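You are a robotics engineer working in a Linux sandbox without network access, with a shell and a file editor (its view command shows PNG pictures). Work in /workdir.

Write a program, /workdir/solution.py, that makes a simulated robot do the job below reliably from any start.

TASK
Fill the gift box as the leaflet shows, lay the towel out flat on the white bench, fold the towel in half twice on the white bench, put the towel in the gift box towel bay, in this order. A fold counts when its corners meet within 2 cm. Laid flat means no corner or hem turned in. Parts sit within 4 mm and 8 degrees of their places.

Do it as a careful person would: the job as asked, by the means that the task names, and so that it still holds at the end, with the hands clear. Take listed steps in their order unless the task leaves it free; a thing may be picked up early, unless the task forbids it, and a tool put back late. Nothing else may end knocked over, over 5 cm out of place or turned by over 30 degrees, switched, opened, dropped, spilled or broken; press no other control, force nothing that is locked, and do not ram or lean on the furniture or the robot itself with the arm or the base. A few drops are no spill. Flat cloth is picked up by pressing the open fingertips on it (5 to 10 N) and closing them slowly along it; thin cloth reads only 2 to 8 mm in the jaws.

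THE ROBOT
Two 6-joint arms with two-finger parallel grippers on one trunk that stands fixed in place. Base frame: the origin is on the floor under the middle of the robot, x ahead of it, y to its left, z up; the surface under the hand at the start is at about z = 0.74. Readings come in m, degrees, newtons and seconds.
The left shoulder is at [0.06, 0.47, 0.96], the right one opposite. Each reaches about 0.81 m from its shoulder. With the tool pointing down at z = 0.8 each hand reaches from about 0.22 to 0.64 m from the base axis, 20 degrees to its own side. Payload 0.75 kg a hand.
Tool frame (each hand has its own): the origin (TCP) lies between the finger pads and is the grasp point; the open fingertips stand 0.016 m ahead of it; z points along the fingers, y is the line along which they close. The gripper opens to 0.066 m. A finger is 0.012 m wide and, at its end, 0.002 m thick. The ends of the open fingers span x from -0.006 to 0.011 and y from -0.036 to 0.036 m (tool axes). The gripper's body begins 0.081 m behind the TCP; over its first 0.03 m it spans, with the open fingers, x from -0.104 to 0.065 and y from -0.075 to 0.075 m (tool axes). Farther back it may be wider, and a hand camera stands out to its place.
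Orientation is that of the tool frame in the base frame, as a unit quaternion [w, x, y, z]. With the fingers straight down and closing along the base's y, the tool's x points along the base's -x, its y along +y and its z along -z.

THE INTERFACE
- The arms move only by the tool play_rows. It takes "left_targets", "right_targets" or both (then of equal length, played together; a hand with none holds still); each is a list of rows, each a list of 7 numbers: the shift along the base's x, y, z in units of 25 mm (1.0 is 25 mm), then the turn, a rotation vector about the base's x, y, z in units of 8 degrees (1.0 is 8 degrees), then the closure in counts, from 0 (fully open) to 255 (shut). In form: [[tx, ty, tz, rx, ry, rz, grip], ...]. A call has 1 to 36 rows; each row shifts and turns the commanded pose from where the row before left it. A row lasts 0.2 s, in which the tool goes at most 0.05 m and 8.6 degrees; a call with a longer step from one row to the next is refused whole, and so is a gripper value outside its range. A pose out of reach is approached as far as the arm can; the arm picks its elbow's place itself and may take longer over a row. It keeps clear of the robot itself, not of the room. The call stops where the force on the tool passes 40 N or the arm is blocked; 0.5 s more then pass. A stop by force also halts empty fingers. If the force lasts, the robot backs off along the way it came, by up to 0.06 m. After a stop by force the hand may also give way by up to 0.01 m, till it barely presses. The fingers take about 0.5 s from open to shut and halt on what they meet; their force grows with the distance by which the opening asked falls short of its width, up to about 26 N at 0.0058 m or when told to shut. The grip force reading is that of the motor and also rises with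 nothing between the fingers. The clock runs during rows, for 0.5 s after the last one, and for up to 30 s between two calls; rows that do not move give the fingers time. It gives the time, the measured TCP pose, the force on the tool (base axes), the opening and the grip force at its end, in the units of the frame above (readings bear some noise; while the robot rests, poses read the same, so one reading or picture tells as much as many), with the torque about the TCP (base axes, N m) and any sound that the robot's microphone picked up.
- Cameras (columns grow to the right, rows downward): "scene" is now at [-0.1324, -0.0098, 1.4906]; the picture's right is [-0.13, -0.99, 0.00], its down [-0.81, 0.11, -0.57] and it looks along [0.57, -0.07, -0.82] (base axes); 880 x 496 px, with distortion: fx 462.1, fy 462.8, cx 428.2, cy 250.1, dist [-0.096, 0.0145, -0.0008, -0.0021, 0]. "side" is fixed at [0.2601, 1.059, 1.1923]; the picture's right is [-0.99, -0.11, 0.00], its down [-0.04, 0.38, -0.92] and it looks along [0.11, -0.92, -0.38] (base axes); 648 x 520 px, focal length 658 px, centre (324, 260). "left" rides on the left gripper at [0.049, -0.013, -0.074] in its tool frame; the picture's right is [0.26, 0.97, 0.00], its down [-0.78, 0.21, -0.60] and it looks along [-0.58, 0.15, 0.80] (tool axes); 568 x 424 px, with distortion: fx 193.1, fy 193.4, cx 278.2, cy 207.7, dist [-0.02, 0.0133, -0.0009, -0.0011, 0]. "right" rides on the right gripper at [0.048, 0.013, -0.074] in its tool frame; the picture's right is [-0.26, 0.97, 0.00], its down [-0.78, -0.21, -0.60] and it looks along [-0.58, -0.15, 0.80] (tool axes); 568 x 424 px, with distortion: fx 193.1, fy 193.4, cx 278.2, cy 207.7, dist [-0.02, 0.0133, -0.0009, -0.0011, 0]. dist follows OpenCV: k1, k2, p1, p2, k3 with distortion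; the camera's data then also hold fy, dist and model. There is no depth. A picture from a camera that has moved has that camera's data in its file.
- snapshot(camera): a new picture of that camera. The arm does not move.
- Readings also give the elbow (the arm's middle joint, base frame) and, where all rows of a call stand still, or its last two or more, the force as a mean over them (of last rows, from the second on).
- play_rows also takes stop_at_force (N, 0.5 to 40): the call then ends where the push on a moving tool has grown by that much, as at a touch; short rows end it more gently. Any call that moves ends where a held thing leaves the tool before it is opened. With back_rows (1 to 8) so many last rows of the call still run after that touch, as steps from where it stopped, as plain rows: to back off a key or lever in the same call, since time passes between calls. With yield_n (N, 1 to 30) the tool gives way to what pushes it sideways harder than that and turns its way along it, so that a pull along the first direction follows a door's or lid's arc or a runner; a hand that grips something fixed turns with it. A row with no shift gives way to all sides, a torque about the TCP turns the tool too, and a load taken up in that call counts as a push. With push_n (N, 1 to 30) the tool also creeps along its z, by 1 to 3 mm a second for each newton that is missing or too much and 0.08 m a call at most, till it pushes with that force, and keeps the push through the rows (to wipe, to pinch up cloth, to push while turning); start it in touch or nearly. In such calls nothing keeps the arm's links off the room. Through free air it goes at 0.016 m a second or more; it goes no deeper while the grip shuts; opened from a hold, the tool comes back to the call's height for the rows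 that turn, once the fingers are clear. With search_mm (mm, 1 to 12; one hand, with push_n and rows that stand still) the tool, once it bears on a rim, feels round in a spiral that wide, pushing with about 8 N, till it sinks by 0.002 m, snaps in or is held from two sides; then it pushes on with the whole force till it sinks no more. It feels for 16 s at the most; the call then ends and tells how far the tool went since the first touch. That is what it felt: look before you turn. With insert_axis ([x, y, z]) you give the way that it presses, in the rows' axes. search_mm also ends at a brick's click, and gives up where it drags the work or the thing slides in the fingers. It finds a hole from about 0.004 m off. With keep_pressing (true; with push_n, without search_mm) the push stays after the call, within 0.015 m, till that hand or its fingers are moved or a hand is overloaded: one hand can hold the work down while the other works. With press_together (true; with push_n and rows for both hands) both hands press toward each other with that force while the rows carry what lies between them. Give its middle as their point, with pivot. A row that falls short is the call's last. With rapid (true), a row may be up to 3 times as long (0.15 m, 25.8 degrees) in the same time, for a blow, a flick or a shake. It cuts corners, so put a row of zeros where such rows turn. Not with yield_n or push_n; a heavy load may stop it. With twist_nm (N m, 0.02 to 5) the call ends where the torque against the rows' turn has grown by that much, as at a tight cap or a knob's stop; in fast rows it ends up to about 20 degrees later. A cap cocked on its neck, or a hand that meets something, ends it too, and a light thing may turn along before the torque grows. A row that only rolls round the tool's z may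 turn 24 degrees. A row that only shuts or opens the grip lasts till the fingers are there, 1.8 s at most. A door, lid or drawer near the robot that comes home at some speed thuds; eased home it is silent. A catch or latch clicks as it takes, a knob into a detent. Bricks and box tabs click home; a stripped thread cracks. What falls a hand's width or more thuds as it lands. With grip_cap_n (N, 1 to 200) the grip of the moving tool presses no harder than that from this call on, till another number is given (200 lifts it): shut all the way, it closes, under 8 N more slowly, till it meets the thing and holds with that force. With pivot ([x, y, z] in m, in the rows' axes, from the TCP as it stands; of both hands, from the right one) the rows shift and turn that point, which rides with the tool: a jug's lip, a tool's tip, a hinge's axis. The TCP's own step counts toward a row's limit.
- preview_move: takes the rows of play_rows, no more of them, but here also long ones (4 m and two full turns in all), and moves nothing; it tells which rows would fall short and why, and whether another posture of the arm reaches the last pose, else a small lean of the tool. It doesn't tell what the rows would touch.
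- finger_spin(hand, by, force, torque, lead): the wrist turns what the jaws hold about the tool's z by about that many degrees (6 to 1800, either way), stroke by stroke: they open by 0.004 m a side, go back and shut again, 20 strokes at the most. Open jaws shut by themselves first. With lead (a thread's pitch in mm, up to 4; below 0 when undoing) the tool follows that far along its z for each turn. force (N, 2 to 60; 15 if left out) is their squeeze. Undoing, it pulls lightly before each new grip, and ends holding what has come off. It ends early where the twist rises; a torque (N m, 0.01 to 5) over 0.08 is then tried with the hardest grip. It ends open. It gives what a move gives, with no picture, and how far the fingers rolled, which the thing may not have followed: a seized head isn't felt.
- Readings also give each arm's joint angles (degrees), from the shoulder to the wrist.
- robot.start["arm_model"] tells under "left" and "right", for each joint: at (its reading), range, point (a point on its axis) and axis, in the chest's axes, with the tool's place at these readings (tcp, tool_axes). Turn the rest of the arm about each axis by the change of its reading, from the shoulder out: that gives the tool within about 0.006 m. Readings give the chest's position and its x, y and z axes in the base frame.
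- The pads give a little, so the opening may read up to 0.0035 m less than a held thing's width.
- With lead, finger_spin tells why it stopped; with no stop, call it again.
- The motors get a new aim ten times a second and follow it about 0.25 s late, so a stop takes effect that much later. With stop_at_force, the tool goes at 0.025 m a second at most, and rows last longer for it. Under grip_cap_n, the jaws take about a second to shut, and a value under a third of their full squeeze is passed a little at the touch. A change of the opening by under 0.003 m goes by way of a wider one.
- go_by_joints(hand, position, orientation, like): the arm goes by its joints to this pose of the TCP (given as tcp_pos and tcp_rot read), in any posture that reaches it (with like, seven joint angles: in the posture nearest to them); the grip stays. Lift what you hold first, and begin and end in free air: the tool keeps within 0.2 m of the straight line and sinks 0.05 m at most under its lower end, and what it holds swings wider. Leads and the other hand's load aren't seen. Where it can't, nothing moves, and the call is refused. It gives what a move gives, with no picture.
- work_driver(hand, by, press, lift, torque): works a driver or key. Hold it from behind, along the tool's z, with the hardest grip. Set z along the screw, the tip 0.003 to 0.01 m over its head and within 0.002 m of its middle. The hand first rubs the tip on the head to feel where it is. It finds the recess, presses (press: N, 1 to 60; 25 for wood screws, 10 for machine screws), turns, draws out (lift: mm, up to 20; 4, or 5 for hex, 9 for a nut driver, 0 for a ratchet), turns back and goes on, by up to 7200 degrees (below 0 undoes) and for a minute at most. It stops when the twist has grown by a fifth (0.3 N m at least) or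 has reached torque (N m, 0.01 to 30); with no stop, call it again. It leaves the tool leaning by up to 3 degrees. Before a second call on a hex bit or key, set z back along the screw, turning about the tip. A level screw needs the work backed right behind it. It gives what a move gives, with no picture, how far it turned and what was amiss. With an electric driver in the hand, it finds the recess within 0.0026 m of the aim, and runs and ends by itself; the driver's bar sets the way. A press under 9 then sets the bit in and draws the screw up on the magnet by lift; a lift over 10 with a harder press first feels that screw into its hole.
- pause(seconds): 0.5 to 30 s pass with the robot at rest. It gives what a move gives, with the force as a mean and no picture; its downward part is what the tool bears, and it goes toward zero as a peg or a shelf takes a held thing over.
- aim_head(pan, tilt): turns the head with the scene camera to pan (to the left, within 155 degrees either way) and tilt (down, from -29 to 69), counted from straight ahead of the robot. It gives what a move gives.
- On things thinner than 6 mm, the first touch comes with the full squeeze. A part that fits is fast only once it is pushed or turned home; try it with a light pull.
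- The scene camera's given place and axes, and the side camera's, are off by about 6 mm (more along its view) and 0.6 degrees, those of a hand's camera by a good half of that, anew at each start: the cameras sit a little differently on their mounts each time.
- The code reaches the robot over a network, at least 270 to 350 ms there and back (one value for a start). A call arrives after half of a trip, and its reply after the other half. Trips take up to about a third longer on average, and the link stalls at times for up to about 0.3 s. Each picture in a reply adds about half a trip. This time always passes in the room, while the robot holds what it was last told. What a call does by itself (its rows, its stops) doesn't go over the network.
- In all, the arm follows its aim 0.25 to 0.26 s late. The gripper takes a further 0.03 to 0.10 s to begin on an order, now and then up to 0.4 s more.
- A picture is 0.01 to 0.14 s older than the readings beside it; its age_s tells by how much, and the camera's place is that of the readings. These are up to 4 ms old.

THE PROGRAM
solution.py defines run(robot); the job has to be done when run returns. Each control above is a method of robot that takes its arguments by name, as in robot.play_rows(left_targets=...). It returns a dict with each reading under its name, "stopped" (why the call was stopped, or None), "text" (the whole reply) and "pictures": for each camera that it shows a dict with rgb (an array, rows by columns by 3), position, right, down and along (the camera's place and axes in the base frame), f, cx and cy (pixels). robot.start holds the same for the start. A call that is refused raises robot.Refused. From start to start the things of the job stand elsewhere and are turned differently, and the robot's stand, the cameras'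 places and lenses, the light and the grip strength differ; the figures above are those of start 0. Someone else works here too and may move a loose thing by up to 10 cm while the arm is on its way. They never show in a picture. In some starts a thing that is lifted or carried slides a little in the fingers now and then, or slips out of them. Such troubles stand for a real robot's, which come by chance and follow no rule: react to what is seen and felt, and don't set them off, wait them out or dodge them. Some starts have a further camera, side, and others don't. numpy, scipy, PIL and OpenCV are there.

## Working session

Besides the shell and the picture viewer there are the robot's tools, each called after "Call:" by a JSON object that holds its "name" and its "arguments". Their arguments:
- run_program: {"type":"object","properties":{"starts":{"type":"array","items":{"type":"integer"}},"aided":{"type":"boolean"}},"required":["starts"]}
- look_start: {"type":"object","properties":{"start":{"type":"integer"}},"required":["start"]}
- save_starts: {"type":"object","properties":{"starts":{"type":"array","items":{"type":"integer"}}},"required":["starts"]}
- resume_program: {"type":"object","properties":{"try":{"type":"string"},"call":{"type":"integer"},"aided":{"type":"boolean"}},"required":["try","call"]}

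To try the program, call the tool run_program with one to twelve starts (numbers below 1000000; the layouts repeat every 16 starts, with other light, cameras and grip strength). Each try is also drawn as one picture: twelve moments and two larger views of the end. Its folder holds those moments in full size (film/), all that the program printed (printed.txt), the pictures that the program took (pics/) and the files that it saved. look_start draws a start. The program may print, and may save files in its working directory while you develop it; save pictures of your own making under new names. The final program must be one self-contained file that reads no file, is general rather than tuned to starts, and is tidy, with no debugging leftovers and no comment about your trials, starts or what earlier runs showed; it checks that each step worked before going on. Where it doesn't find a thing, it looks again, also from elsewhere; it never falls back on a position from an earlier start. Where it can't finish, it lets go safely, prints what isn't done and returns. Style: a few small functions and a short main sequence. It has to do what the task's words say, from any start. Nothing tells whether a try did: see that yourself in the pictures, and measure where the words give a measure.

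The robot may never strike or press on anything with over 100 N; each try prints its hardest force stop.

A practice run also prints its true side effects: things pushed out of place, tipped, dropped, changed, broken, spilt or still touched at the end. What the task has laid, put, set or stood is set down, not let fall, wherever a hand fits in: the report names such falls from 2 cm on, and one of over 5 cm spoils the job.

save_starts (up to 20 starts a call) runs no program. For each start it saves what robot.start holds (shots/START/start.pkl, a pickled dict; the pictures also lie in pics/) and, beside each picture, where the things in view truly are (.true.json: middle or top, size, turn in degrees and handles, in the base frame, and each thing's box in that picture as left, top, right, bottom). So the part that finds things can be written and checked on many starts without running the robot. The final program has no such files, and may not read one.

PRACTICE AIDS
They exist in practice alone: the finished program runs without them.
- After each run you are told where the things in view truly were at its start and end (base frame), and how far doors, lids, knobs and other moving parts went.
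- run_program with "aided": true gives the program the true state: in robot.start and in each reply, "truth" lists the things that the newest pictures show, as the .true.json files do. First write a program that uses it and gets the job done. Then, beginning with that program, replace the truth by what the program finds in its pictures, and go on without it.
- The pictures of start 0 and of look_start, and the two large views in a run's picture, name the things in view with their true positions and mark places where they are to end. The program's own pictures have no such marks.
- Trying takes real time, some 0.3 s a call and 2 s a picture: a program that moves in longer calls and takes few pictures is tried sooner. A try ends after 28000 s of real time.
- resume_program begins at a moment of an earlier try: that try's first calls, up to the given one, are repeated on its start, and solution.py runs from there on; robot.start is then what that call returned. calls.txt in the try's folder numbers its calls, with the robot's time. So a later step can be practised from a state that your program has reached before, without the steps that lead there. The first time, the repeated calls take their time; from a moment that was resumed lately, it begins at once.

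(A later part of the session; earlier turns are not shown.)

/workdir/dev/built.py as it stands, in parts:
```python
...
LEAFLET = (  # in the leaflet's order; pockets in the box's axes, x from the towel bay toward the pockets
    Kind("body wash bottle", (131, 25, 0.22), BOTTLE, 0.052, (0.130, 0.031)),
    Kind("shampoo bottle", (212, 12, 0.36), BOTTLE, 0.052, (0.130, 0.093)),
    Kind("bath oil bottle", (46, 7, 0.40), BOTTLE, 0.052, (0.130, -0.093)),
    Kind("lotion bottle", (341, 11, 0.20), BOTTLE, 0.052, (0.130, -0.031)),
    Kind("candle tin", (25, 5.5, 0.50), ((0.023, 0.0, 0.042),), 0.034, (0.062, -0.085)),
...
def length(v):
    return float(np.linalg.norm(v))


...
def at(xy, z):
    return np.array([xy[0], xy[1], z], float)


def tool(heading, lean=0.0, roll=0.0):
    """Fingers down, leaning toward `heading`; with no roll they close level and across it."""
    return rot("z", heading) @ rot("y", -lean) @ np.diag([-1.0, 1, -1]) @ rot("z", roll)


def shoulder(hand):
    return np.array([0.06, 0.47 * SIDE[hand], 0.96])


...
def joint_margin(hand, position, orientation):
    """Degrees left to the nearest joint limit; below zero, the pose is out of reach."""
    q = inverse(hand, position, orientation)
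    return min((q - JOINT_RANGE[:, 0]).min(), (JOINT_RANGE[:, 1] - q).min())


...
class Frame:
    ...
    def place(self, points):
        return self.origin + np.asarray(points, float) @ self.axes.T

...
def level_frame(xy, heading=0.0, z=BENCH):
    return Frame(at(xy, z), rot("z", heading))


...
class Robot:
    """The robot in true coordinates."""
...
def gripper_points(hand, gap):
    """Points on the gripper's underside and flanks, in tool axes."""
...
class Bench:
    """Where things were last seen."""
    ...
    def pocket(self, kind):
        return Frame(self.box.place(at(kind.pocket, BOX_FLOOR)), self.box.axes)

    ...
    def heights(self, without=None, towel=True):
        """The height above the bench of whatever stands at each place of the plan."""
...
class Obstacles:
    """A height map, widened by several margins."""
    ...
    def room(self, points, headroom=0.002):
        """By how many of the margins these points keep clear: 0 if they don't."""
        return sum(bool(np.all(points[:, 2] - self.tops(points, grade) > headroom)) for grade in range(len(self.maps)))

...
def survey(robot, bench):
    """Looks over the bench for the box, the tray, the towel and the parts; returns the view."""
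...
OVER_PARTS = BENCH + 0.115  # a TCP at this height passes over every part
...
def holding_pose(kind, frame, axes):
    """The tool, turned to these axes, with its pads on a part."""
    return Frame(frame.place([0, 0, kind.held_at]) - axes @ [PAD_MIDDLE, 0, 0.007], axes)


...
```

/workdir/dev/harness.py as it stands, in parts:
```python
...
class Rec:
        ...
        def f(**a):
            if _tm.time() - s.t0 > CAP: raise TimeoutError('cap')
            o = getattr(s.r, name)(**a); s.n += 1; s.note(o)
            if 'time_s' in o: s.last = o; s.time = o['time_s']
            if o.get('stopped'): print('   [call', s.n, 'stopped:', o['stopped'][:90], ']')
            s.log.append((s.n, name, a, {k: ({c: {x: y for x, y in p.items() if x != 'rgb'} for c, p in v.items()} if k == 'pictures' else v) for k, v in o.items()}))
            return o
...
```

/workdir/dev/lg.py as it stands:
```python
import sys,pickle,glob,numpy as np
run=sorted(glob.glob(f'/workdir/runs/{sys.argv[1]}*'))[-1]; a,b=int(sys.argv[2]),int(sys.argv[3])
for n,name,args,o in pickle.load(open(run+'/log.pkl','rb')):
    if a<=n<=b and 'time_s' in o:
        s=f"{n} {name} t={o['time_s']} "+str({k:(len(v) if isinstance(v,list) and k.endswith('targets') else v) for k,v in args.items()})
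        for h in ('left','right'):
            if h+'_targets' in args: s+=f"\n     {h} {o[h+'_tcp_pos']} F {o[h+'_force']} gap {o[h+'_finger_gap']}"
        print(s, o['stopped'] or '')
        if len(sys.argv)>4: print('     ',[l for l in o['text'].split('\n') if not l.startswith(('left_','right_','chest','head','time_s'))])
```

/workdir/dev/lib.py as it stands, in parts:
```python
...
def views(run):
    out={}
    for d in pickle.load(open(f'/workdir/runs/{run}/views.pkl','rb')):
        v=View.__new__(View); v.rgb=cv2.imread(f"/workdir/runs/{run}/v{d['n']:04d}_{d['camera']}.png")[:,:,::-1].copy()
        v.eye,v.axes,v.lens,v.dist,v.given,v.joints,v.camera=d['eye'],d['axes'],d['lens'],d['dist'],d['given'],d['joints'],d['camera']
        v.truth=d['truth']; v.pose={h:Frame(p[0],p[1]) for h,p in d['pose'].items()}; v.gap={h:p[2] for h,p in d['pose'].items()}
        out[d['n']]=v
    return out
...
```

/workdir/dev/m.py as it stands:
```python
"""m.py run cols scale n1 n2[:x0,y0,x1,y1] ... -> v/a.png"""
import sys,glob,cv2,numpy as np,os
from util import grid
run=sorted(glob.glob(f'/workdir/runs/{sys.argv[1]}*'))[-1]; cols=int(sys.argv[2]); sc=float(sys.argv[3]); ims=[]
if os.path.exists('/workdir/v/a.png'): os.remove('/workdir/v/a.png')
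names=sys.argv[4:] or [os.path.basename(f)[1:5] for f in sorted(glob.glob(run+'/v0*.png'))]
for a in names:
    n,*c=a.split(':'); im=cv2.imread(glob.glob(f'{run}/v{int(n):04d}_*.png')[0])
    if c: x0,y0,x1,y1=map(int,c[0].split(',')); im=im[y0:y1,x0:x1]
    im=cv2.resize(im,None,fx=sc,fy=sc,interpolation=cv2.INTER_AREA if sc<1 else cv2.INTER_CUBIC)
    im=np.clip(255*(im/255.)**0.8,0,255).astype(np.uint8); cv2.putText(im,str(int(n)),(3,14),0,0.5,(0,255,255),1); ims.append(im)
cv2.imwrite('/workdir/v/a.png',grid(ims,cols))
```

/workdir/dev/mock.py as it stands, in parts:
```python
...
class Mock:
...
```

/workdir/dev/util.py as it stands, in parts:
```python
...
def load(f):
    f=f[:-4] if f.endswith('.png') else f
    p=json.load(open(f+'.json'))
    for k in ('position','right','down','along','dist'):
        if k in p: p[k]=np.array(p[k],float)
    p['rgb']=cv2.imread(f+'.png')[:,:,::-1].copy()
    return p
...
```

```bash
cd /workdir; for s in 17 18 25; do echo "== $s"; awk '/STEP stow_towel/{f=1} f{print} /STEP spread/{if(f)exit}' runs/044_start$s/printed.txt | cut -c1-230; done
```

```text
== 17
STEP stow_towel
   [406 right]
  corner right [-3. -2.  0.] 0.86 corner 0 off [13. -2. -7.] (z [0.755 0.76  0.743 0.749])
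  touch [(np.float64(0.1), np.float64(14.8))]
  FAR [0.021] 410
  scoop [('right', 0.0064)]
  FAR [0.026] 413
   [415 right]
  corner right [-1.  8.  0.] 0.8 corner 0 off [16.  1. -7.] (z [0.755 0.76  0.743 0.749])
  touch [(np.float64(0.0), np.float64(12.2))]
  FAR [0.02] 419
  scoop [('right', 0.004)]
  FAR [0.024] 422
  FAR [0.017] 423
   [424 right]
  corner right [ 0. 10.  0.] 0.88 corner 0 off [16.  3. -7.] (z [0.755 0.76  0.743 0.749])
  touch [(np.float64(0.1), np.float64(13.7))]
  FAR [0.019] 428
  scoop [('right', 0.0076)]
  FAR [0.026] 429
   [431 scene]
   towel [[0.367, -0.251, 1.095], [0.356, -0.248, 1.093], [0.344, -0.228, 0.902], [0.368, -0.257, 1.086]] 0.1 gaps 0.0316 0.0072
   [433 right]
   towel [[0.547, -0.249, 0.764], [0.536, -0.248, 0.764], [0.39, -0.219, 0.747], [0.544, -0.256, 0.753]] 0.26 gaps 0.0316 0.0072
pairs {'10': [-11.0, 1.0, 0.0], '30': [-3.0, -7.0, -11.0], '31': [8.0, -8.0, -11.0]}
   [436 right]
   towel [[0.549, -0.249, 0.754], [0.535, -0.245, 0.757], [0.39, -0.219, 0.747], [0.544, -0.257, 0.748]] 0.27 gaps 0.0316 0.024
pairs {'10': [-14.0, 4.0, 3.0], '30': [-5.0, -8.0, -6.0], '31': [9.0, -12.0, -9.0]}
   [438 scene]
== checkpoint done4_438 call 438 t=838.0 real=1440
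  corners [[0.566, -0.369], [0.351, -0.404], [0.333, -0.265], [0.558, -0.245]] [1.0, 0.88, 1.0, 0.99] 123 [ 2. 16.  9.  0.] 0
  truth ([[0.549, -0.249, 0.754], [0.535, -0.245, 0.757], [0.39, -0.219, 0.747], [0.544, -0.257, 0.748]], 0.27)
STEP spread_towel
== 18
STEP stow_towel
   [377 right]
  corner right [-3. -1.  0.] 0.92 corner 1 off [ 6. -3. -1.] (z [0.743 0.749 0.755 0.769])
  touch [(np.float64(3.1), np.float64(13.6))]
  FAR [0.021] 381
  scoop [('right', 0.0076)]
  FAR [0.029] 382
  FAR [0.013] 383
   [384 scene]
   towel [[0.368, -0.237, 0.899], [0.38, -0.265, 1.092], [0.374, -0.26, 1.103], [0.36, -0.267, 1.102]] 0.1 gaps 0.0316 0.007
   [386 right]
   towel [[0.392, -0.231, 0.763], [0.558, -0.291, 0.757], [0.552, -0.287, 0.77], [0.541, -0.292, 0.773]] 0.25 gaps 0.0316 0.0076
pairs {'21': [-6.0, 4.0, 13.0], '31': [-17.0, -1.0, 16.0], '32': [-11.0, -5.0, 3.0]}
   [389 right]
   towel [[0.391, -0.232, 0.763], [0.565, -0.298, 0.748], [0.569, -0.29, 0.753], [0.552, -0.288, 0.768]] 0.26 gaps 0.0316 0.0244
pairs {'21': [4.0, 8.0, 5.0], '31': [-13.0, 10.0, 20.0], '32': [-17.0, 2.0, 15.0]}
   [391 scene]
== checkpoint done4_391 call 391 t=741.3 real=1233
  corners [[0.341, -0.257], [0.572, -0.288], [0.546, -0.407], [0.33, -0.379]] [0.84, 0.87, 1.0, 0.99] 60 [18. -3.  2. -3.] 0
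  truth ([[0.391, -0.232, 0.763], [0.565, -0.298, 0.748], [0.569, -0.29, 0.753], [0.552, -0.288, 0.768]], 0.26)
STEP spread_towel
== 25
STEP stow_towel
   [475 right]
  corner right [5. 0. 0.] 0.68 corner 2 off [15. 10. -6.] (z [0.743 0.748 0.754 0.765])
  touch [(np.float64(1.5), np.float64(7.6))]
  touch [(np.float64(1.5), np.float64(10.5))]
  FAR [0.02] 480
  scoop [('right', 0.0079)]
  FAR [0.024] 481
  FAR [0.028] 482
   [483 scene]
   towel [[0.451, -0.134, 1.092], [0.456, -0.125, 1.102], [0.452, -0.115, 1.108], [0.438, -0.116, 1.115]] 0.09 gaps 0.0316 0.0076
   [485 right]
   towel [[0.605, -0.237, 0.747], [0.605, -0.214, 0.759], [0.603, -0.206, 0.766], [0.59, -0.208, 0.773]] 0.25 gaps 0.0316 0.0078
pairs {'10': [0.0, 23.0, 12.0], '20': [-2.0, 31.0, 19.0], '21': [-2.0, 8.0, 7.0], '30': [-15.0, 29.0, 26.0], '31': [-15.0, 6.0, 14.0], '32': [-13.0, -2.0, 7.0]}
  FAR [0.036] 487
   [488 right]
   towel [[0.596, -0.247, 0.748], [0.602, -0.228, 0.766], [0.602, -0.222, 0.771], [0.595, -0.22, 0.78]] 0.25 gaps 0.0316 0.024
pairs {'10': [6.0, 19.0, 18.0], '20': [6.0, 25.0, 23.0], '21': [0.0, 6.0, 5.0], '30': [-1.0, 27.0, 32.0], '31': [-7.0, 8.0, 14.0], '32': [-7.0, 2.0, 9.0]}
   [490 scene]
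== checkpoint done4_490 call 490 t=993.3 real=1615
  corners [[0.424, -0.114], [0.623, -0.206], [0.59, -0.338], [0.379, -0.235]] [1.0, 0.84, 0.79, 1.0] 1 [ 4. 10. 19.  5.] 0
  truth ([[0.601, -0.242, 0.747], [0.615, -0.241, 0.748], [0.615, -0.238, 0.753], [0.608, -0.218, 0.766]], 0.26)
STEP spread_towel
```

```bash
cd /workdir/dev; python3 m.py 044_start17 4 0.8 404:330,230,630,440 406 415 424 431:300,0,700,400 433 436 438:520,200,800,420; cp ../v/a.png ../v/b.png; python3 m.py 044_start25 4 0.8 473:330,230,630,440 475 483:300,0,700,400 485 488 490:480,170,760,400; python3 lg.py 044_start17 405 429 | grep -A1 play_rows | grep -v "^--" | paste - - | cut -c1-170
```

```text
405 play_rows t=757.7 {'right_targets': 27}	     right [0.4335, 0.0005, 0.806] F [1.0, 1.1, 3.5] gap 0.042 
407 play_rows t=760.2 {'right_targets': 6}	     right [0.4261, -0.004, 0.7659] F [0.9, -0.5, 4.7] gap 0.042 
408 play_rows t=761.9 {'push_n': 8, 'right_targets': 4}	     right [0.4263, -0.0037, 0.7635] F [-13.2, -17.4, 14.8] gap 0.0424 
409 play_rows t=765.5 {'push_n': 6, 'right_targets': 14}	     right [0.4321, 0.0243, 0.7651] F [0.7, 0.7, 12.1] gap 0.0068 
410 play_rows t=766.9 {'right_targets': 3}	     right [0.4255, 0.0159, 0.7688] F [11.1, 9.9, -5.8] gap 0.0064 
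411 play_rows t=768.3 {'right_targets': 3}	     right [0.4276, 0.019, 0.7636] F [-7.3, -10.2, 17.1] gap 0.0068 
412 play_rows t=775.0 {'right_targets': 3}	     right [0.4276, 0.0208, 0.767] F [-0.2, 0.3, 1.3] gap 0.0164 
413 play_rows t=776.9 {'right_targets': 5}	     right [0.4154, 0.0057, 0.7942] F [8.3, 8.3, -6.6] gap 0.0324 
414 play_rows t=779.2 {'right_targets': 7}	     right [0.4212, -0.0039, 0.7908] F [-2.5, -2.4, 4.1] gap 0.0472 
416 play_rows t=781.3 {'right_targets': 4}	     right [0.4207, 0.0, 0.7639] F [-9.8, -11.2, 5.4] gap 0.0424 
417 play_rows t=782.9 {'push_n': 8, 'right_targets': 4}	     right [0.422, 0.002, 0.7637] F [-14.7, -18.4, 12.2] gap 0.0432 
418 play_rows t=786.5 {'push_n': 6, 'right_targets': 14}	     right [0.4278, 0.0315, 0.7637] F [0.4, -1.8, 11.6] gap 0.0048 
419 play_rows t=788.4 {'right_targets': 3}	     right [0.4206, 0.0242, 0.7684] F [9.7, 10.6, -5.3] gap 0.004 
420 play_rows t=789.8 {'right_targets': 3}	     right [0.4242, 0.0281, 0.7631] F [-6.8, -9.1, 17.7] gap 0.004 
421 play_rows t=792.0 {'right_targets': 3}	     right [0.4244, 0.0301, 0.7665] F [-1.2, -0.6, 0.7] gap 0.016 
422 play_rows t=793.8 {'right_targets': 5}	     right [0.4165, 0.0124, 0.7954] F [9.9, 9.1, -6.7] gap 0.032 
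423 play_rows t=796.0 {'right_targets': 7}	     right [0.4188, -0.0037, 0.7874] F [-11.1, -12.6, 3.0] gap 0.0412 
425 play_rows t=798.3 {'right_targets': 5}	     right [0.4252, 0.0135, 0.7659] F [-11.1, -13.1, 4.2] gap 0.0412 
426 play_rows t=799.9 {'push_n': 8, 'right_targets': 4}	     right [0.4273, 0.0175, 0.7636] F [-14.4, -18.6, 13.7] gap 0.0416 
427 play_rows t=808.4 {'push_n': 6, 'right_targets': 14}	     right [0.433, 0.0464, 0.7624] F [2.9, 1.7, 10.2] gap 0.0084 
428 play_rows t=809.8 {'right_targets': 3}	     right [0.4274, 0.0399, 0.7679] F [11.5, 10.0, -4.6] gap 0.0076 
429 play_rows t=814.0 {'right_targets': 17}	     right [0.4126, 0.0656, 1.0531] F [-10.4, -16.0, -7.5] gap 0.0072 
```

View /workdir/v/b.png

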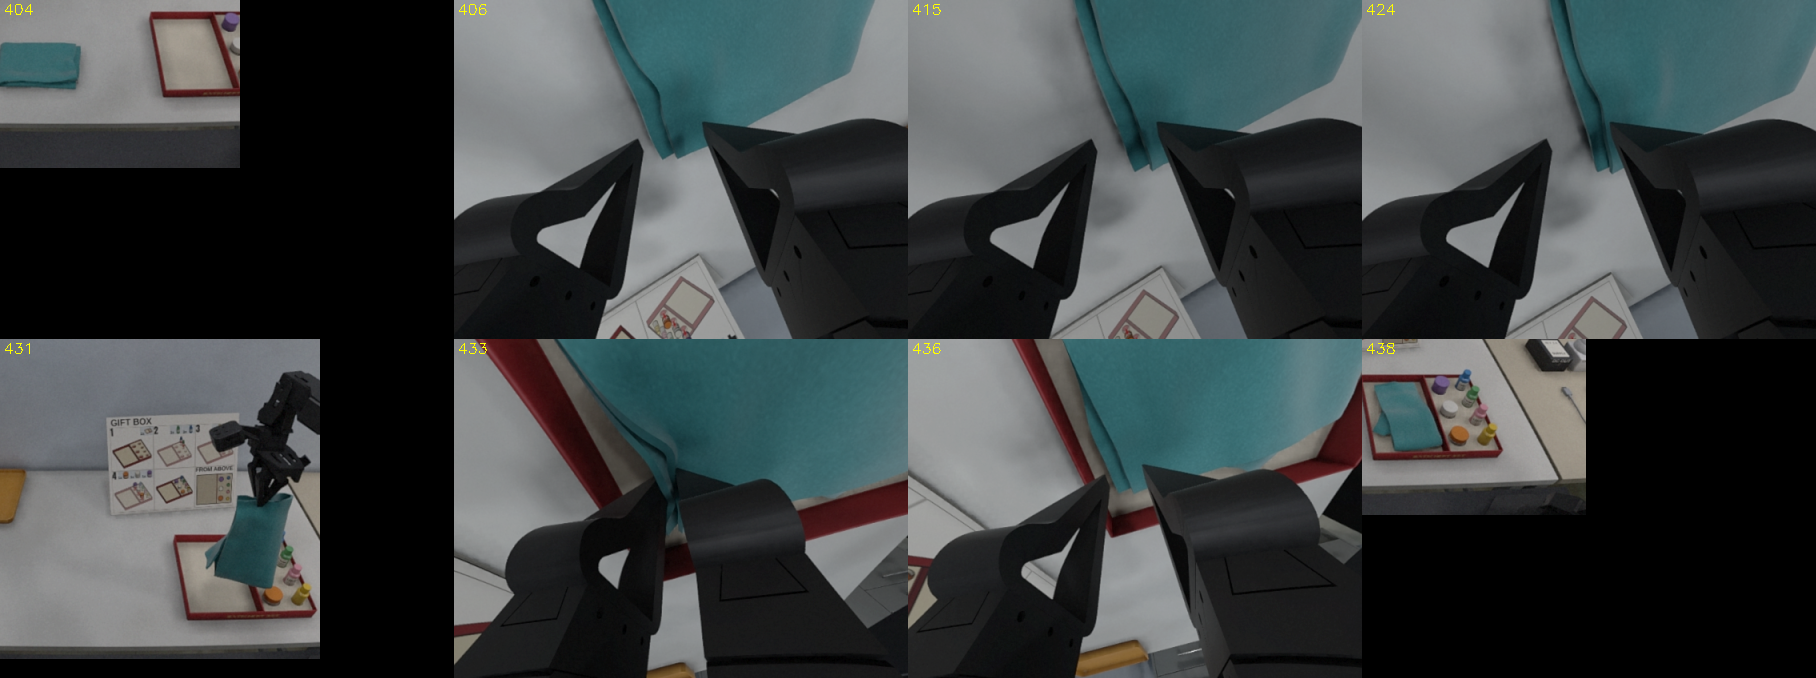

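View /workdir/v/a.png

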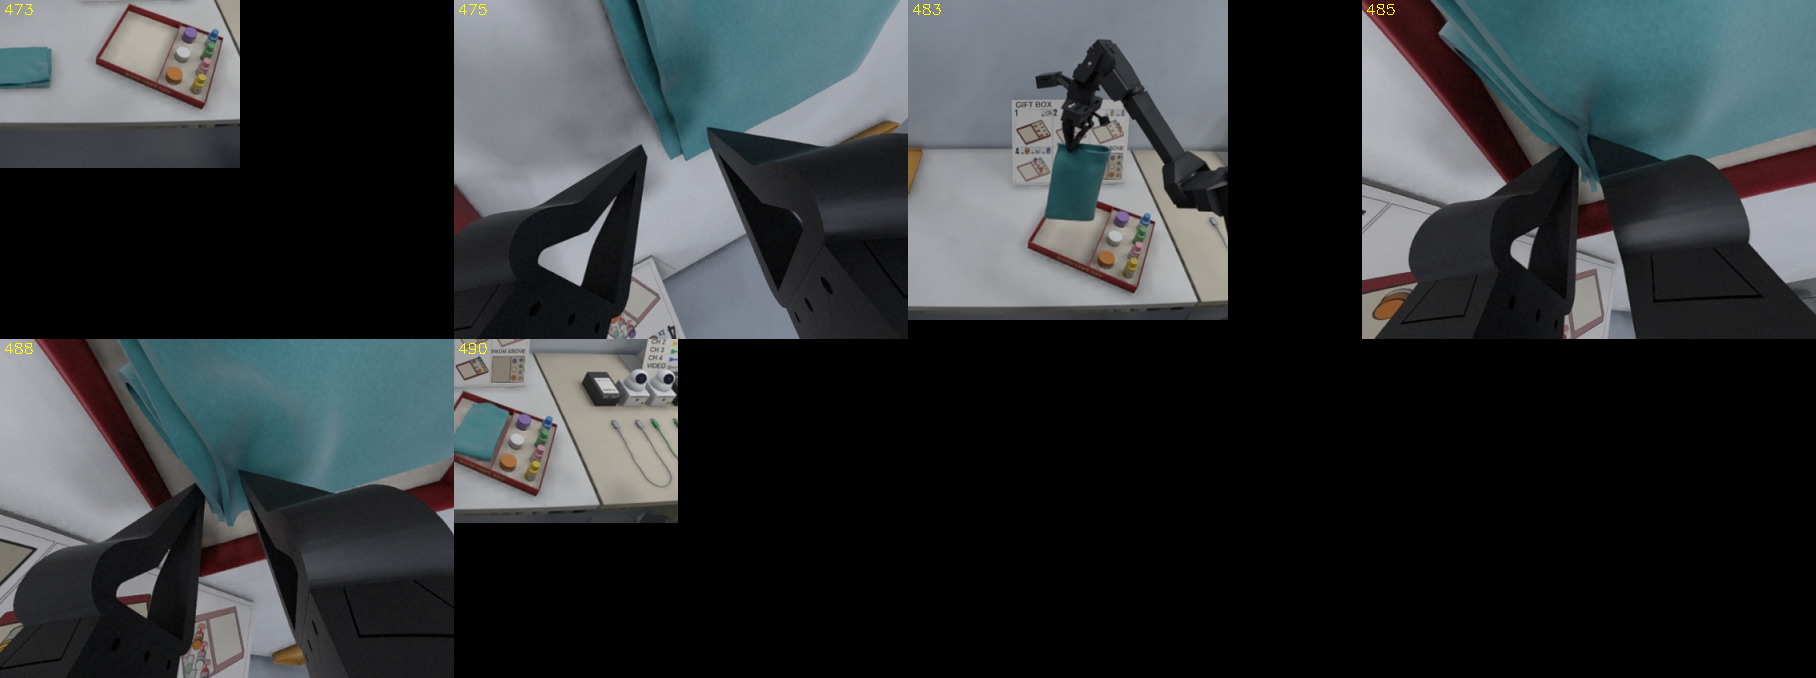

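```bash
cd /workdir/dev; cat > jl.py <<'E'
import sys,pickle,glob,numpy as np
run=sorted(glob.glob(f'/workdir/runs/{sys.argv[1]}*'))[-1]; a,b=int(sys.argv[2]),int(sys.argv[3])
for n,name,args,o in pickle.load(open(run+'/log.pkl','rb')):
    if a<=n<=b and 'time_s' in o:
        for h in ('left','right'):
            if h+'_targets' in args: print(n,h[0],len(args[h+'_targets']),'P' if 'push_n' in args else ' ',o[h+'_tcp_pos'],[round(v) for v in np.delete(o[h+'_joint angles'],2)],[round(v) for v in o[h+'_force']],o[h+'_finger_gap'],' '.join(l[l.find('row'):][:110] for l in o['text'].split('\n') if 'out of reach' in l and l.startswith(h)), (o['stopped'] or '')[:60])
E
python3 jl.py 044_start17 405 413; python3 jl.py 044_start18 376 383;  python3 jl.py 044_start25 474 487
```

```text
405 r 27   [0.4335, 0.0005, 0.806] [47, 50, 62, 16, 54, 43] [1, 1, 4] 0.042  
407 r 6   [0.4261, -0.004, 0.7659] [48, 52, 66, 17, 47, 42] [1, 0, 5] 0.042  
408 r 4 P [0.4263, -0.0037, 0.7635] [48, 53, 66, 17, 47, 42] [-13, -17, 15] 0.0424  
409 r 14 P [0.4321, 0.0243, 0.7651] [46, 52, 73, 46, 32, 16] [1, 1, 12] 0.0068  
410 r 3   [0.4255, 0.0159, 0.7688] [46, 50, 75, 43, 33, 18] [11, 10, -6] 0.0064  
411 r 3   [0.4276, 0.019, 0.7636] [46, 51, 75, 46, 32, 16] [-7, -10, 17] 0.0068  
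412 r 3   [0.4276, 0.0208, 0.767] [46, 51, 74, 46, 32, 16] [0, 0, 1] 0.0164 row 1 (row 1: the arm can't take that pose from this posture; short by 0.0 m and 3.0 degrees) 
413 r 5   [0.4154, 0.0057, 0.7942] [46, 45, 82, 48, 32, 12] [8, 8, -7] 0.0324  
376 r 28   [0.4327, 0.0281, 0.7951] [49, 56, 52, 15, 57, 42] [4, 3, 3] 0.0414  
378 r 5   [0.4314, 0.029, 0.7646] [50, 58, 54, 14, 52, 45] [3, 2, 5] 0.0414  
379 r 4 P [0.431, 0.0286, 0.7615] [50, 59, 53, 14, 53, 45] [-14, -21, 14] 0.0423  
380 r 14 P [0.4372, 0.0582, 0.7612] [48, 58, 62, 38, 34, 23] [4, 2, 11] 0.0078  
381 r 3   [0.4306, 0.052, 0.7647] [48, 56, 64, 37, 35, 25] [11, 10, -3] 0.0076  
382 r 17   [0.4174, 0.0788, 1.0487] [57, 42, 34, 1, 68, 58] [-10, -17, -8] 0.007  
383 r 23   [0.3657, -0.2918, 1.0998] [27, 4, 78, 6, 105, -56] [10, 6, 5] 0.007  
474 r 29   [0.439, 0.0723, 0.7938] [55, 62, 41, -1, 55, 51] [-10, -14, 4] 0.0413  
476 r 5   [0.4433, 0.0801, 0.7668] [56, 66, 38, -4, 51, 53] [-11, -18, 4] 0.0413  
477 r 4 P [0.4476, 0.0867, 0.7603] [56, 70, 32, -4, 53, 53] [-13, -20, 8] 0.0414  
478 r 4 P [0.4477, 0.0869, 0.7603] [56, 70, 32, -4, 53, 53] [-13, -20, 10] 0.0415 row 2 (row 2: joint 2 at its end (1 is at the shoulder); short by 0.0 m and 0.0 degrees) 
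479 r 14 P [0.4512, 0.1158, 0.757] [54, 67, 44, 12, 30, 43] [-9, -12, 11] 0.0081  
480 r 3   [0.4469, 0.11, 0.7599] [54, 66, 46, 12, 31, 44] [12, 16, -4] 0.0079  
481 r 17   [0.4409, 0.1297, 1.048] [58, 44, 40, -5, 42, 54] [2, 2, -6] 0.0076  
482 r 19   [0.4348, -0.141, 1.1087] [38, 42, 14, 9, 123, -14] [-6, -2, -2] 0.0076 row 15 (row 15: the arm is stretched; short by 0.009 m and 3.0 degrees) 
484 r 33   [0.5873, -0.2338, 0.7697] [24, 64, 38, 2, 80, -42] [4, 4, 18] 0.0078  
486 r 3   [0.5921, -0.2366, 0.7685] [23, 64, 38, 2, 79, -42] [-11, -3, 14] 0.0241  
487 r 5   [0.5824, -0.2434, 0.7852] [23, 64, 37, 1, 85, -42] [2, 1, -5] 0.024  
```

```bash
cd /workdir; awk '/STEP fold_across/{f=1} f{print} /STEP spread/{if(f)exit}' runs/044_start16/printed.txt | grep -v "^   \[" | cut -c1-250; cd dev; grep -B4 -A1 "did not get where" ../runs/044_start16/printed.txt ../runs/044_start18/printed.txt | grep -v "^--" | cut -d/ -f3- | sed 's/printed.txt//' | cut -c1-150 | head -60
```

```text
STEP fold_across
  corner left [ 2. -5.  0.] 0.99 corner 0 off [10. -0. -4.] (z [0.748 0.743 0.743 0.764])
  touch [(np.float64(1.1), np.float64(19.0))]
  scoop [('left', 0.0039)]
  goal ['corner 2 off [10. -7. -0.] (z [0.931 0.925 0.744 0.763])']
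  misses [9] [array([0.406, 0.043, 0.76 ])] ([[0.446, 0.037, 0.773], [0.44, 0.043, 0.772], [0.443, 0.03, 0.743], [0.443, 0.025, 0.754]], 0.25)
  goal ['corner 2 off [10. -6.  1.] (z [0.928 0.925 0.743 0.759])']
  misses [7] [array([0.407, 0.048, 0.76 ])] ([[0.446, 0.039, 0.773], [0.442, 0.049, 0.773], [0.444, 0.037, 0.743], [0.445, 0.032, 0.752]], 0.26)
  goal ['corner 2 off [11. -6.  1.] (z [0.925 0.922 0.743 0.758])']
  misses [10] [array([0.409, 0.033, 0.758])] ([[0.445, 0.023, 0.78], [0.442, 0.03, 0.774], [0.446, 0.013, 0.743], [0.447, 0.009, 0.754]], 0.25)
  goal ['corner 2 off [11. -4.  1.] (z [0.927 0.924 0.743 0.758])']
  misses [10] [array([0.411, 0.015, 0.758])] ([[0.447, 0.005, 0.779], [0.442, 0.013, 0.775], [0.451, 0.014, 0.743], [0.452, 0.009, 0.749]], 0.26)
fold across: the towel's hems do not come to meet
 428
== checkpoint done2_434 call 434 t=842.4 real=1507
  corners [[0.061, 0.156], [0.482, 0.147], [0.471, -0.007], [0.071, 0.041]] [0.0, 1.0, 0.87, 0.0] 2152 [-11.  29. -29.  -9.] 156
  truth ([[0.42, 0.032, 0.793], [0.445, 0.057, 0.785], [0.459, 0.117, 0.743], [0.459, 0.109, 0.747]], 0.2)
STEP spread_towel
044_start16/-  tip [0.418 0.025 0.951] corner 1 off [-3. -1.  2.] (z [1.044 0.949 1.268 1.416])
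044_start16/-  took 0.0021 0.464 30 [ 64.9  33.1 104.9  50.1 -61.7 -35.1] 0.0021
044_start16/-== checkpoint diag call 500 t=982.4 real=2200
044_start16/-  FAR [0.125, 0.121] 501
044_start16/:spread towel: an arm did not get where it was sent
044_start16/- 501
044_start16/-  FAR [0.507] 503
044_start16/:While freeing the hands: an arm did not get where it was sent
044_start16/-   [506 scene]
044_start16/-  FAR [0.018] 514
044_start16/-  heap right [ 0.312 -0.033  0.764] 0.0083
044_start16/-   [516 scene]
044_start16/-  FAR [0.038] 517
044_start16/:spread towel: an arm did not get where it was sent
044_start16/- 517
044_start18/-   [405 left]
044_start18/-  tip [0.429 0.146 1.221] corner 0 off [ 49.   3. -66.] (z [1.287 1.448 1.467 1.451])
044_start18/-  widths [np.float32(41.870827), np.float32(51.752846)]
044_start18/-  FAR [0.087] 406
044_start18/:spread towel: an arm did not get where it was sent
044_start18/- 406
044_start18/-   [431 right]
044_start18/-  tip [0.415 0.008 1.246] corner 0 off [ 32. -33. -26.] (z [1.272 1.408 1.397 1.391])
044_start18/-  took 0.005 0.172 30 [ 65.5  16.5  69.9  92.1 -43.1 -98. ] 0.0098
044_start18/-  FAR [0.032, 0.143] 435
044_start18/:spread towel: an arm did not get where it was sent
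044_start18/- 435
044_start18/-  FAR [0.712] 437
044_start18/:While freeing the hands: an arm did not get where it was sent
044_start18/-  FAR [0.006, 0.046] 439
044_start18/:survey: an arm did not get where it was sent
044_start18/- 439
044_start18/-   [443 scene]
044_start18/-== checkpoint room call 443 t=872.5 real=1618
044_start18/-   [444 scene]
044_start18/-  FAR [0.057] 445
044_start18/:spread towel: an arm did not get where it was sent
044_start18/- 445
```

```bash
cd /workdir/dev; python3 jl.py 044_start16 499 504; python3 jl.py 044_start16 515 517; python3 jl.py 044_start18 404 411; python3 jl.py 044_start18 433 447 | cut -c1-230; python3 m.py 044_start16 4 0.8 $(ls ../runs/044_start16/v04*.png | sed 's/.*v0*\([0-9]*\)_.*/\1/' | awk '$1>=413 && $1<=428' | sed 's/$/:0,0,568,424/')
```

```text
499 l 5   [0.4207, 0.0188, 0.9609] [65, 33, 105, 50, -62, -35] [-3, 4, 5] 0.0021  
500 l 6   [0.4205, 0.0193, 0.9728] [51, 27, 114, 0, -52, -4] [6, -9, -6] 0.0018  
501 l 12   [0.3849, 0.1351, 1.0709] [46, -10, 123, 18, -1, -21] [-2, -2, -7] 0.0018 row 7 (row 7: the arm can't take that pose from this posture; short by 0.008 m and 1.0 degrees) 
501 r 12   [0.3741, -0.0198, 1.2751] [55, 2, 71, 2, 35, -2] [7, 11, 7] 0.0021  
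502 l 2   [0.3851, 0.1351, 1.0718] [46, -10, 123, 19, -1, -21] [0, -2, -4] 0.066  
503 l 18   [0.3872, 0.1369, 1.0724] [46, -10, 123, 20, -1, -23] [3, -4, -3] 0.066 row 1 (row 1: the arm can't take that pose from this posture; short by 0.015 m and 3.0 degrees) 
504 r 2   [0.3742, -0.0206, 1.2734] [54, 2, 72, 2, 35, -2] [0, 0, 1] 0.0221  
515 r 26   [0.3889, 0.0395, 1.4246] [57, 22, 32, 1, 27, -2] [-9, -15, -15] 0.008  
517 l 18   [0.3755, 0.2299, 1.0575] [37, -23, 136, -16, 1, 12] [5, -4, 1] 0.066 row 17 (row 17: the arm can't take that pose from this posture; short by 0.022 m and 4.0 degrees) 
404 l 6   [0.2485, 0.1142, 1.2402] [62, -27, 109, 3, 25, 1] [3, -5, 5] 0.0647  
406 l 13   [0.321, 0.2052, 1.2375] [46, -36, 125, -14, 2, 17] [4, -4, 5] 0.0647 row 7 (row 7: the arm can't take that pose from this posture; short by 0.015 m and 3.0 degrees) 
407 l 2   [0.3211, 0.2054, 1.2373] [46, -36, 125, -14, 2, 17] [5, -5, 4] 0.0647  
408 l 20   [0.2487, 0.6188, 1.0203] [-41, -22, 120, 3, 82, -8] [-4, -6, -3] 0.0647  
409 r 13   [0.3965, 0.0501, 1.1168] [57, 40, 24, 1, 82, -4] [-7, -9, -6] 0.0129  
410 r 13   [0.4017, 0.0533, 0.7956] [57, 60, 43, 0, 65, -4] [0, 0, 4] 0.0129  
411 r 2   [0.4006, 0.0523, 0.7917] [57, 60, 43, 0, 65, -4] [-5, -8, 3] 0.0658  
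433 r 5   [0.4281, 0.0079, 1.2535] [66, 16, 70, 92, -43, -98] [-3, -6, 0] 0.005  
434 r 6   [0.4281, 0.008, 1.2717] [54, 9, 78, 113, -4, -117] [4, 11, -2] 0.005 row 6 (row 6: the arm can't take that pose from this posture; short by 0.005 m and 2.0 degrees) 
435 l 7   [0.3959, 0.0534, 1.4157] [50, 10, 39, 3, 48, 1] [9, -11, 15] 0.0098  
435 r 7   [0.4283, 0.0067, 1.2689] [54, 8, 78, 128, -4, -132] [3, 6, -2] 0.005 row 1 (row 1: the arm can't take that pose from this posture; short by 0.008 m and 2.0 degrees) 
436 r 2   [0.4276, 0.0072, 1.2673] [54, 8, 78, 136, -5, -139] [1, 3, -1] 0.0658  
437 r 27   [0.4566, -0.0393, 1.2865] [48, 5, 81, 137, -1, -142] [5, 12, 0] 0.0658 row 2 (row 2: joint 6 at its end (1 is at the shoulder); short by 0.015 m and 1.0 degrees) 
438 l 2   [0.3953, 0.0527, 1.4169] [50, 10, 39, 4, 48, 1] [7, -11, 14] 0.0297  
439 l 24   [0.2518, 0.6137, 1.0247] [-39, -23, 120, 3, 82, -7] [6, 3, 2] 0.0297  
439 r 24   [0.2779, -0.6394, 1.0211] [-31, -19, 118, 170, -76, -177] [7, -4, 2] 0.0658  
440 r 32   [0.2462, -0.6421, 1.0124] [-35, -22, 122, 170, -77, -176] [-4, 6, -5] 0.0658  
445 r 17   [0.4455, -0.3398, 0.8344] [20, 25, 100, 176, -61, -176] [2, 0, 4] 0.0608  
446 r 30   [0.3312, -0.6172, 1.0116] [-26, -16, 117, 176, -67, -176] [2, 0, -1] 0.0608  stopped in row 30 (right hand): the arm was blocked; the com
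447 r 30   [0.2426, -0.6639, 1.0215] [-47, -18, 116, 1, 81, -20] [2, -1, 3] 0.0608  
```

View /workdir/v/a.png

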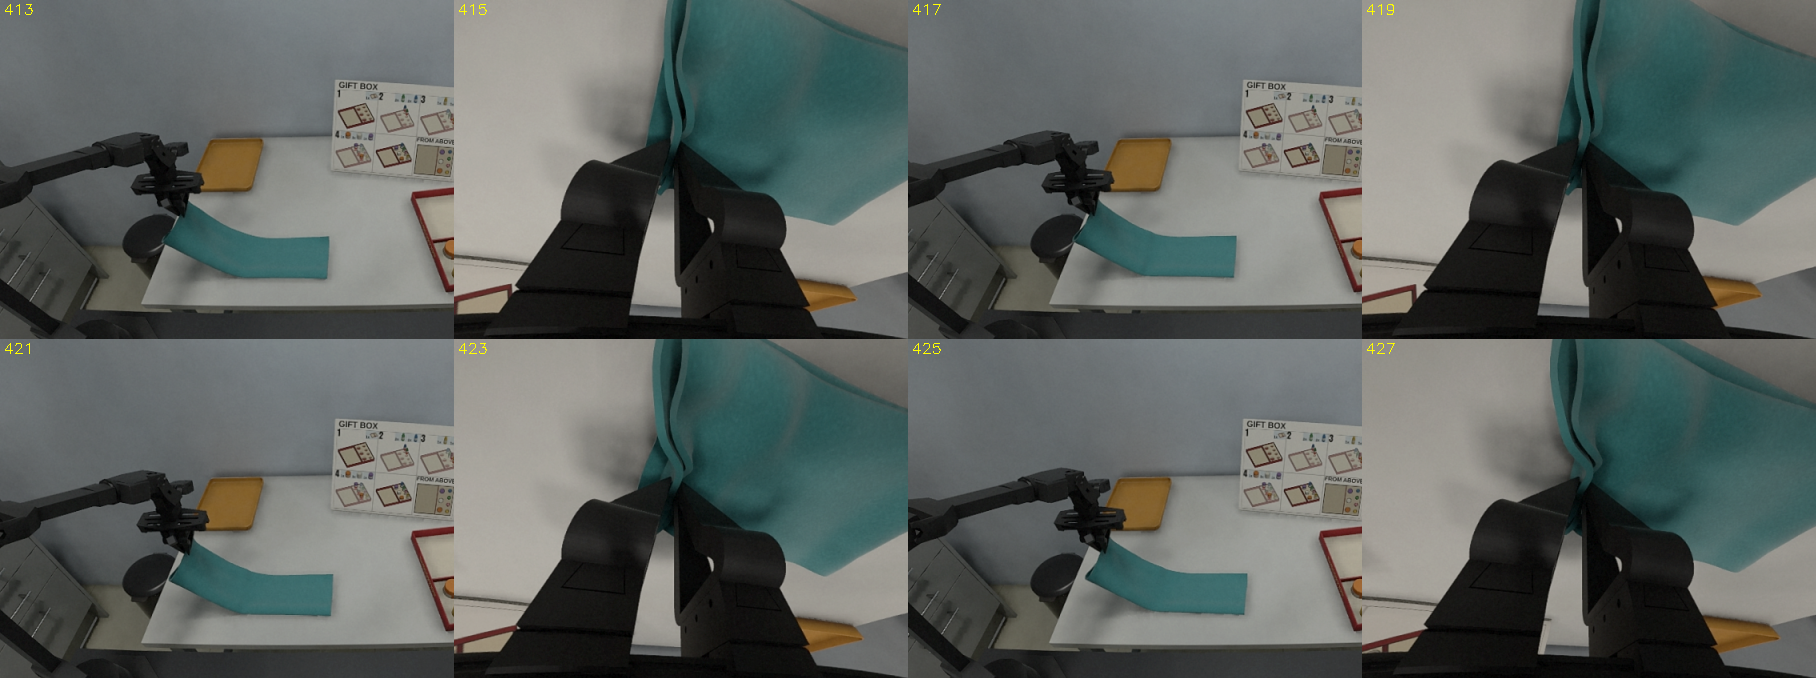

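```bash
cd /workdir/dev; grep -l go_by_joints *.py ../src*/* | head; cat > t33.py <<'E'
from mock import *
import sys
for run,nmax,k in (('044_start20',62,1),):
    V=views(run); c=Mock(); r=Robot(c); b=Bench(); b.packed={LEAFLET[0]}; n=[k for k in V if k<=nmax and V[k].camera=='scene'][-1]; r.look=lambda cam:V[n]
    b.box=level_frame((0.555,-0.259),-20); survey(r,b); k=LEAFLET[k]; print(run,{q.name[:6]:f.origin[:2].round(2).tolist() for q,f in b.parts.items()},b.box.origin,b.box.heading,b.front)
    ob=Obstacles(b.heights(k)); print(b.pocket(k).origin, length((b.pocket(k).origin-shoulder('right'))[:2]))
    for l in (20,25,30,35,40,45):
        o=[]
        for h in range(-30,70,10):
            pose=holding_pose(k,b.pocket(k),tool(h,l)); o.append(f"{joint_margin('right',pose.origin,pose.axes):.0f}/{joint_margin('right',at(pose.origin,OVER_PARTS+.06),pose.axes):.0f}/{ob.room(pose.place(gripper_points('right',0.038)))}")
        print(l,o)
E
python3 t33.py; awk '/checkpoint p1/{f=1} f{print} /neither/{if(f)exit}' ../runs/044_start23/printed.txt | grep -v "came" | awk '/step/{l=$0;next} l{print l;l=""} {print}' | cut -c1-125 | grep -v "  box\|^   \[" | head -70
```

```text
e_id.py
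044_start20 {'bath o': [0.4, 0.15], 'bath s': [0.61, -0.01], 'candle': [0.34, 0.01], 'lotion': [0.58, 0.08], 'shampo': [0.46, 0.03], 'hand c': [0.53, 0.01]} [ 0.552 -0.263  0.74 ] -20.371147324143013 0.2875
[ 0.706 -0.221  0.745] 0.6929307123004688
20 ['-8/-2/2', '-8/-2/2', '-8/-2/1', '-8/-2/1', '-8/-2/0', '-8/-2/1', '-8/-2/2', '-8/-2/3', '-8/-2/4', '-8/-2/4']
25 ['-9/-2/3', '-9/-2/2', '-9/-2/1', '-9/-2/1', '-9/-2/0', '-9/-2/1', '-9/-2/1', '-9/-2/3', '-9/-2/3', '-9/-2/4']
30 ['-9/-2/3', '-9/-2/2', '-9/-2/2', '-2/-2/1', '2/-2/0', '3/0/0', '2/-2/0', '-1/-2/1', '-9/-2/2', '-9/-2/2']
35 ['-10/-2/3', '-10/-2/2', '-0/-2/2', '4/10/1', '7/13/0', '7/14/0', '7/13/0', '5/11/0', '1/1/1', '-10/-2/2']
40 ['-11/-2/3', '-4/-2/3', '4/10/2', '7/15/1', '9/18/0', '10/19/0', '10/18/0', '8/16/0', '5/12/1', '-2/-2/1']
45 ['-12/-2/3', '-0/6/3', '6/14/2', '9/18/1', '11/21/0', '12/22/0', '12/21/0', '10/19/0', '7/15/0', '1/9/0']
== checkpoint p1 call 51 t=100.6 real=118
relay shampoo bottle left 30 [0.29  0.022 0.74 ]
  located shampoo bottle [ 1.372 -5.822  0.783] 0.67 0.52
  located shampoo bottle [-1.182 -0.455  1.38 ] 0.64 0.65
  traced 41 ('truth', array([-607.1,  191.4,   -5. ]), 0)
  held 0.0285 [0. 0.] 0.86 0.86  ('truth', array([-408.3, -220.2,   47. ]), 1)
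  stood [0.29  0.023 0.74 ] ('truth', array([-409.3, -221.1,   -5. ]), 1)
shampoo bottle (0, 
  located shampoo bottle [-4.449 -5.258 -0.433] 0.61 0.61
  located shampoo bottle [-0.974  0.405 -1.343] 0.63 0.76
  traced 57 ('truth', array([-409.3, -222.1,   -5. ]), 0)
  held 0.0285 [0. 0.] 0.74 0.74  ('truth', array([-1.4, -1.2, 52. ]), 1)
  off [-1.668 -0.26  52.098]
  held 0.0285 [0. 0.] 0.74 0.74  ('truth', array([ 0.6, -1.3, 26. ]), 1)
  off [ 0.238 -0.791 26.015]
  step 14.0 [-1.063  2.066 17.087] [-4.7 -0.8  2.1]
  held 0.0285 [-13.5    -0.007] 0.68 0.56 SLID ('truth', array([-1.3,  1.8, 35. ]), 1)
  off [-3.663 13.986 28.5  ]
  held 0.0285 [-6.    -0.005] 0.69 0.62  ('truth', array([-1.4, -0.2, 31. ]), 13)
  off [-1.358  1.55  23.96 ]
  held 0.0285 [ 0.   -0.01] 0.69 0.67  ('truth', array([-1.4, -2.2, 32. ]), 13)
  off [-1.404 -1.095 24.244]
  held 0.0285 [10.5    0.001] 0.68 0.64  ('truth', array([ 0.6, -2.3, 31. ]), 13)
  off [ 0.239 -0.714 23.626]
  step 2.0 [-1.597  0.589  7.199] [-0.3 -0.1 10.7]
  held 0.0285 [ 0.   -0.01] 0.71 0.65  ('truth', array([-1.4, -1.2, 38. ]), 14)
  off [-1.27  -2.01  30.287]
  held 0.0285 [ 0.    -0.003] 0.71 0.71  ('truth', array([-0.3,  1.8, 31. ]), 14)
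  off [-0.762  0.568 23.66 ]
  step 2.0 [-2.052  2.535  6.636] [-12.4  -2.7   7.5]
  held 0.0285 [ 0.    -0.011] 0.69 0.65  ('truth', array([-1.4, -2.2, 37. ]), 15)
  off [-1.719  0.581 29.202]
  held 0.0285 [-6.    -0.005] 0.67 0.66  ('truth', array([ 1.6, -4.3, 30. ]), 15)
  off [ 0.618 -1.442 22.918]
  held 0.0285 [12.    -0.006] 0.7 0.69  ('truth', array([ 1.6, -3.3, 28. ]), 15)
  off [ 0.816 -0.013 20.747]
  step 2.0 [0.261 1.39  6.114] [ 8.7  1.6 11.5]
  held 0.0285 [ 0.    -0.003] 0.71 0.71  ('truth', array([ 0.6, -2.3, 36. ]), 17)
  off [ 2.413 -1.245 27.865]
  held 0.0285 [ 0.   -0.01] 0.7 0.66  ('truth', array([-1.4, -0.2, 30. ]), 17)
  off [ 0.742  0.828 22.182]
  step 2.0 [-3.355  1.851  6.547] [ 5.6  1.7 10.1]
  held 0.0285 [ 0.    -0.004] 0.76 0.67 SLID ('truth', array([-3.3,  0.8, 39. ]), 18)
  off [-4.789  1.91  26.661]
  held 0.0285 [0. 0.] 0.67 0.67  ('truth', array([ 1.6, -1.3, 36. ]), 17)
  off [-0.472  0.01  24.255]
  step -1.5 [-0.773  2.561  1.989] [5.7 1.  9.6]
  packed shampoo bottle 0.4 0.39 ('truth', array([ 1. , 19.7, -4. ]), 56)
pack part: the shampoo bottle does not seem to sit in its pocket
 188
  silhouette 15.8
  sought [ 0.573 -0.398] (array([ 0.536, -0.388,  0.78 ]), array([0.841, 0.018, 0.54 ])) {'name': 'shampoo bottle', 'centre':
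pack part: neither hand has a way to take the shampoo bottle
```

```bash
cd /workdir/dev; grep -B1 "traced\|  held" ../runs/044_start23/printed.txt | grep -v "^--" | paste - - | cut -c1-120 | sed -n 4,12p; python3 - <<'E'
import pickle
d=pickle.load(open('/workdir/runs/044_start23/views.pkl','rb'))
print([x for x in d if x['n']>95][0]['truth']['shampoo bottle'])
E
grep -h "SLID" ../runs/04[234]*/printed.txt | cut -c1-100
```

```text
   [62 left]	  traced 41 ('truth', array([-607.1,  191.4,   -5. ]), 0)
   [68 left]	  held 0.0285 [0. 0.] 0.86 0.86  ('truth', array([-408.3, -220.2,   47. ]), 1)
   [86 right]	  traced 57 ('truth', array([-409.3, -222.1,   -5. ]), 0)
   [92 right]	  held 0.0285 [0. 0.] 0.74 0.74  ('truth', array([-1.4, -1.2, 52. ]), 1)
   [96 right]	  held 0.0285 [0. 0.] 0.74 0.74  ('truth', array([ 0.6, -1.3, 26. ]), 1)
   [103 right]	  held 0.0285 [-13.5    -0.007] 0.68 0.56 SLID ('truth', array([-1.3,  1.8, 35. ]), 1)
   [107 right]	  held 0.0285 [-6.    -0.005] 0.69 0.62  ('truth', array([-1.4, -0.2, 31. ]), 13)
   [111 right]	  held 0.0285 [ 0.   -0.01] 0.69 0.67  ('truth', array([-1.4, -2.2, 32. ]), 13)
   [113 right]	  held 0.0285 [10.5    0.001] 0.68 0.64  ('truth', array([ 0.6, -2.3, 31. ]), 13)
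{'name': 'shampoo bottle', 'centre': [0.51, -0.387, 0.812], 'size': [0.03, 0.03, 0.082], 'yaw': -100.0, 'tilt': 1, 'foot_top_z': [0.771, 0.853]}
  held [ 1.5   -0.002] 0.87 0.78 SLID ('truth', array([ 0. ,  0.6, 20. ]), 1)
  held [ 1.5   -0.005] 0.83 0.61 SLID ('truth', array([-0.5, -4.4, 30. ]), 1)
  held [ 0.    -0.003] 0.85 0.76 SLID ('truth', array([  0.4, -14.5,  20. ]), 4)
  held [ 3.    -0.001] 0.88 0.74 SLID ('truth', array([-4.6,  6. , 41. ]), 2)
  held [6. 0.] 0.83 0.75 SLID ('truth', array([ 1.5,  0.3, 31. ]), 6)
  held [4.5 0. ] 0.91 0.79 SLID ('truth', array([ 3.7, -2.8, 31. ]), 6)
  held [7.5 0. ] 0.74 0.59 SLID ('truth', array([ 4.9, -0.9, 30. ]), 6)
  held [ 4.5   -0.001] 0.69 0.53 SLID ('truth', array([-219.8, -387.6,   57. ]), 8)
  held [ 4.5   -0.003] 0.76 0.67 SLID ('truth', array([-0.8,  0.9, 23. ]), 1)
  held [ 1.5   -0.002] 0.81 0.71 SLID ('truth', array([-1.9, -0.1, 25. ]), 1)
  held [ 3.    -0.006] 0.73 0.45 SLID ('truth', array([-0.6, -0.7, 27. ]), 3)
  held [ 1.5  -0.02] 0.61 0.49 SLID ('truth', array([-6.3,  2.6, 32. ]), 0)
  held [-3.    -0.005] 0.64 0.41 SLID ('truth', array([  12.7, -299.4,    9. ]), 1)
  held [-7.5   -0.019] 0.68 0.55 SLID ('truth', array([ -46.4, -464.8,   14. ]), 2)
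  held [ 0.    -0.004] 0.83 0.7 SLID ('truth', array([205.1,  82. ,  21. ]), 1)
  held [ 1.5   -0.004] 0.73 0.64 SLID ('truth', array([-2.8, -0.9, 47. ]), 1)
  held [ 0.   -0.01] 0.76 0.54 SLID ('truth', array([206.4,  20.7,   4. ]), 1)
  held 0.0448 [ 3.    -0.004] 0.81 0.42 SLID ('truth', array([-0., -1., 18.]), 1)
  held 0.0285 [-13.5    -0.007] 0.68 0.56 SLID ('truth', array([-1.3,  1.8, 35. ]), 1)
  held 0.0285 [ 0.    -0.004] 0.76 0.67 SLID ('truth', array([-3.3,  0.8, 39. ]), 18)
  held 0.0405 [-19.5     0.005] 0.67 0.33 SLID ('truth', array([-213.2, -245. ,   16. ]), 4)
```

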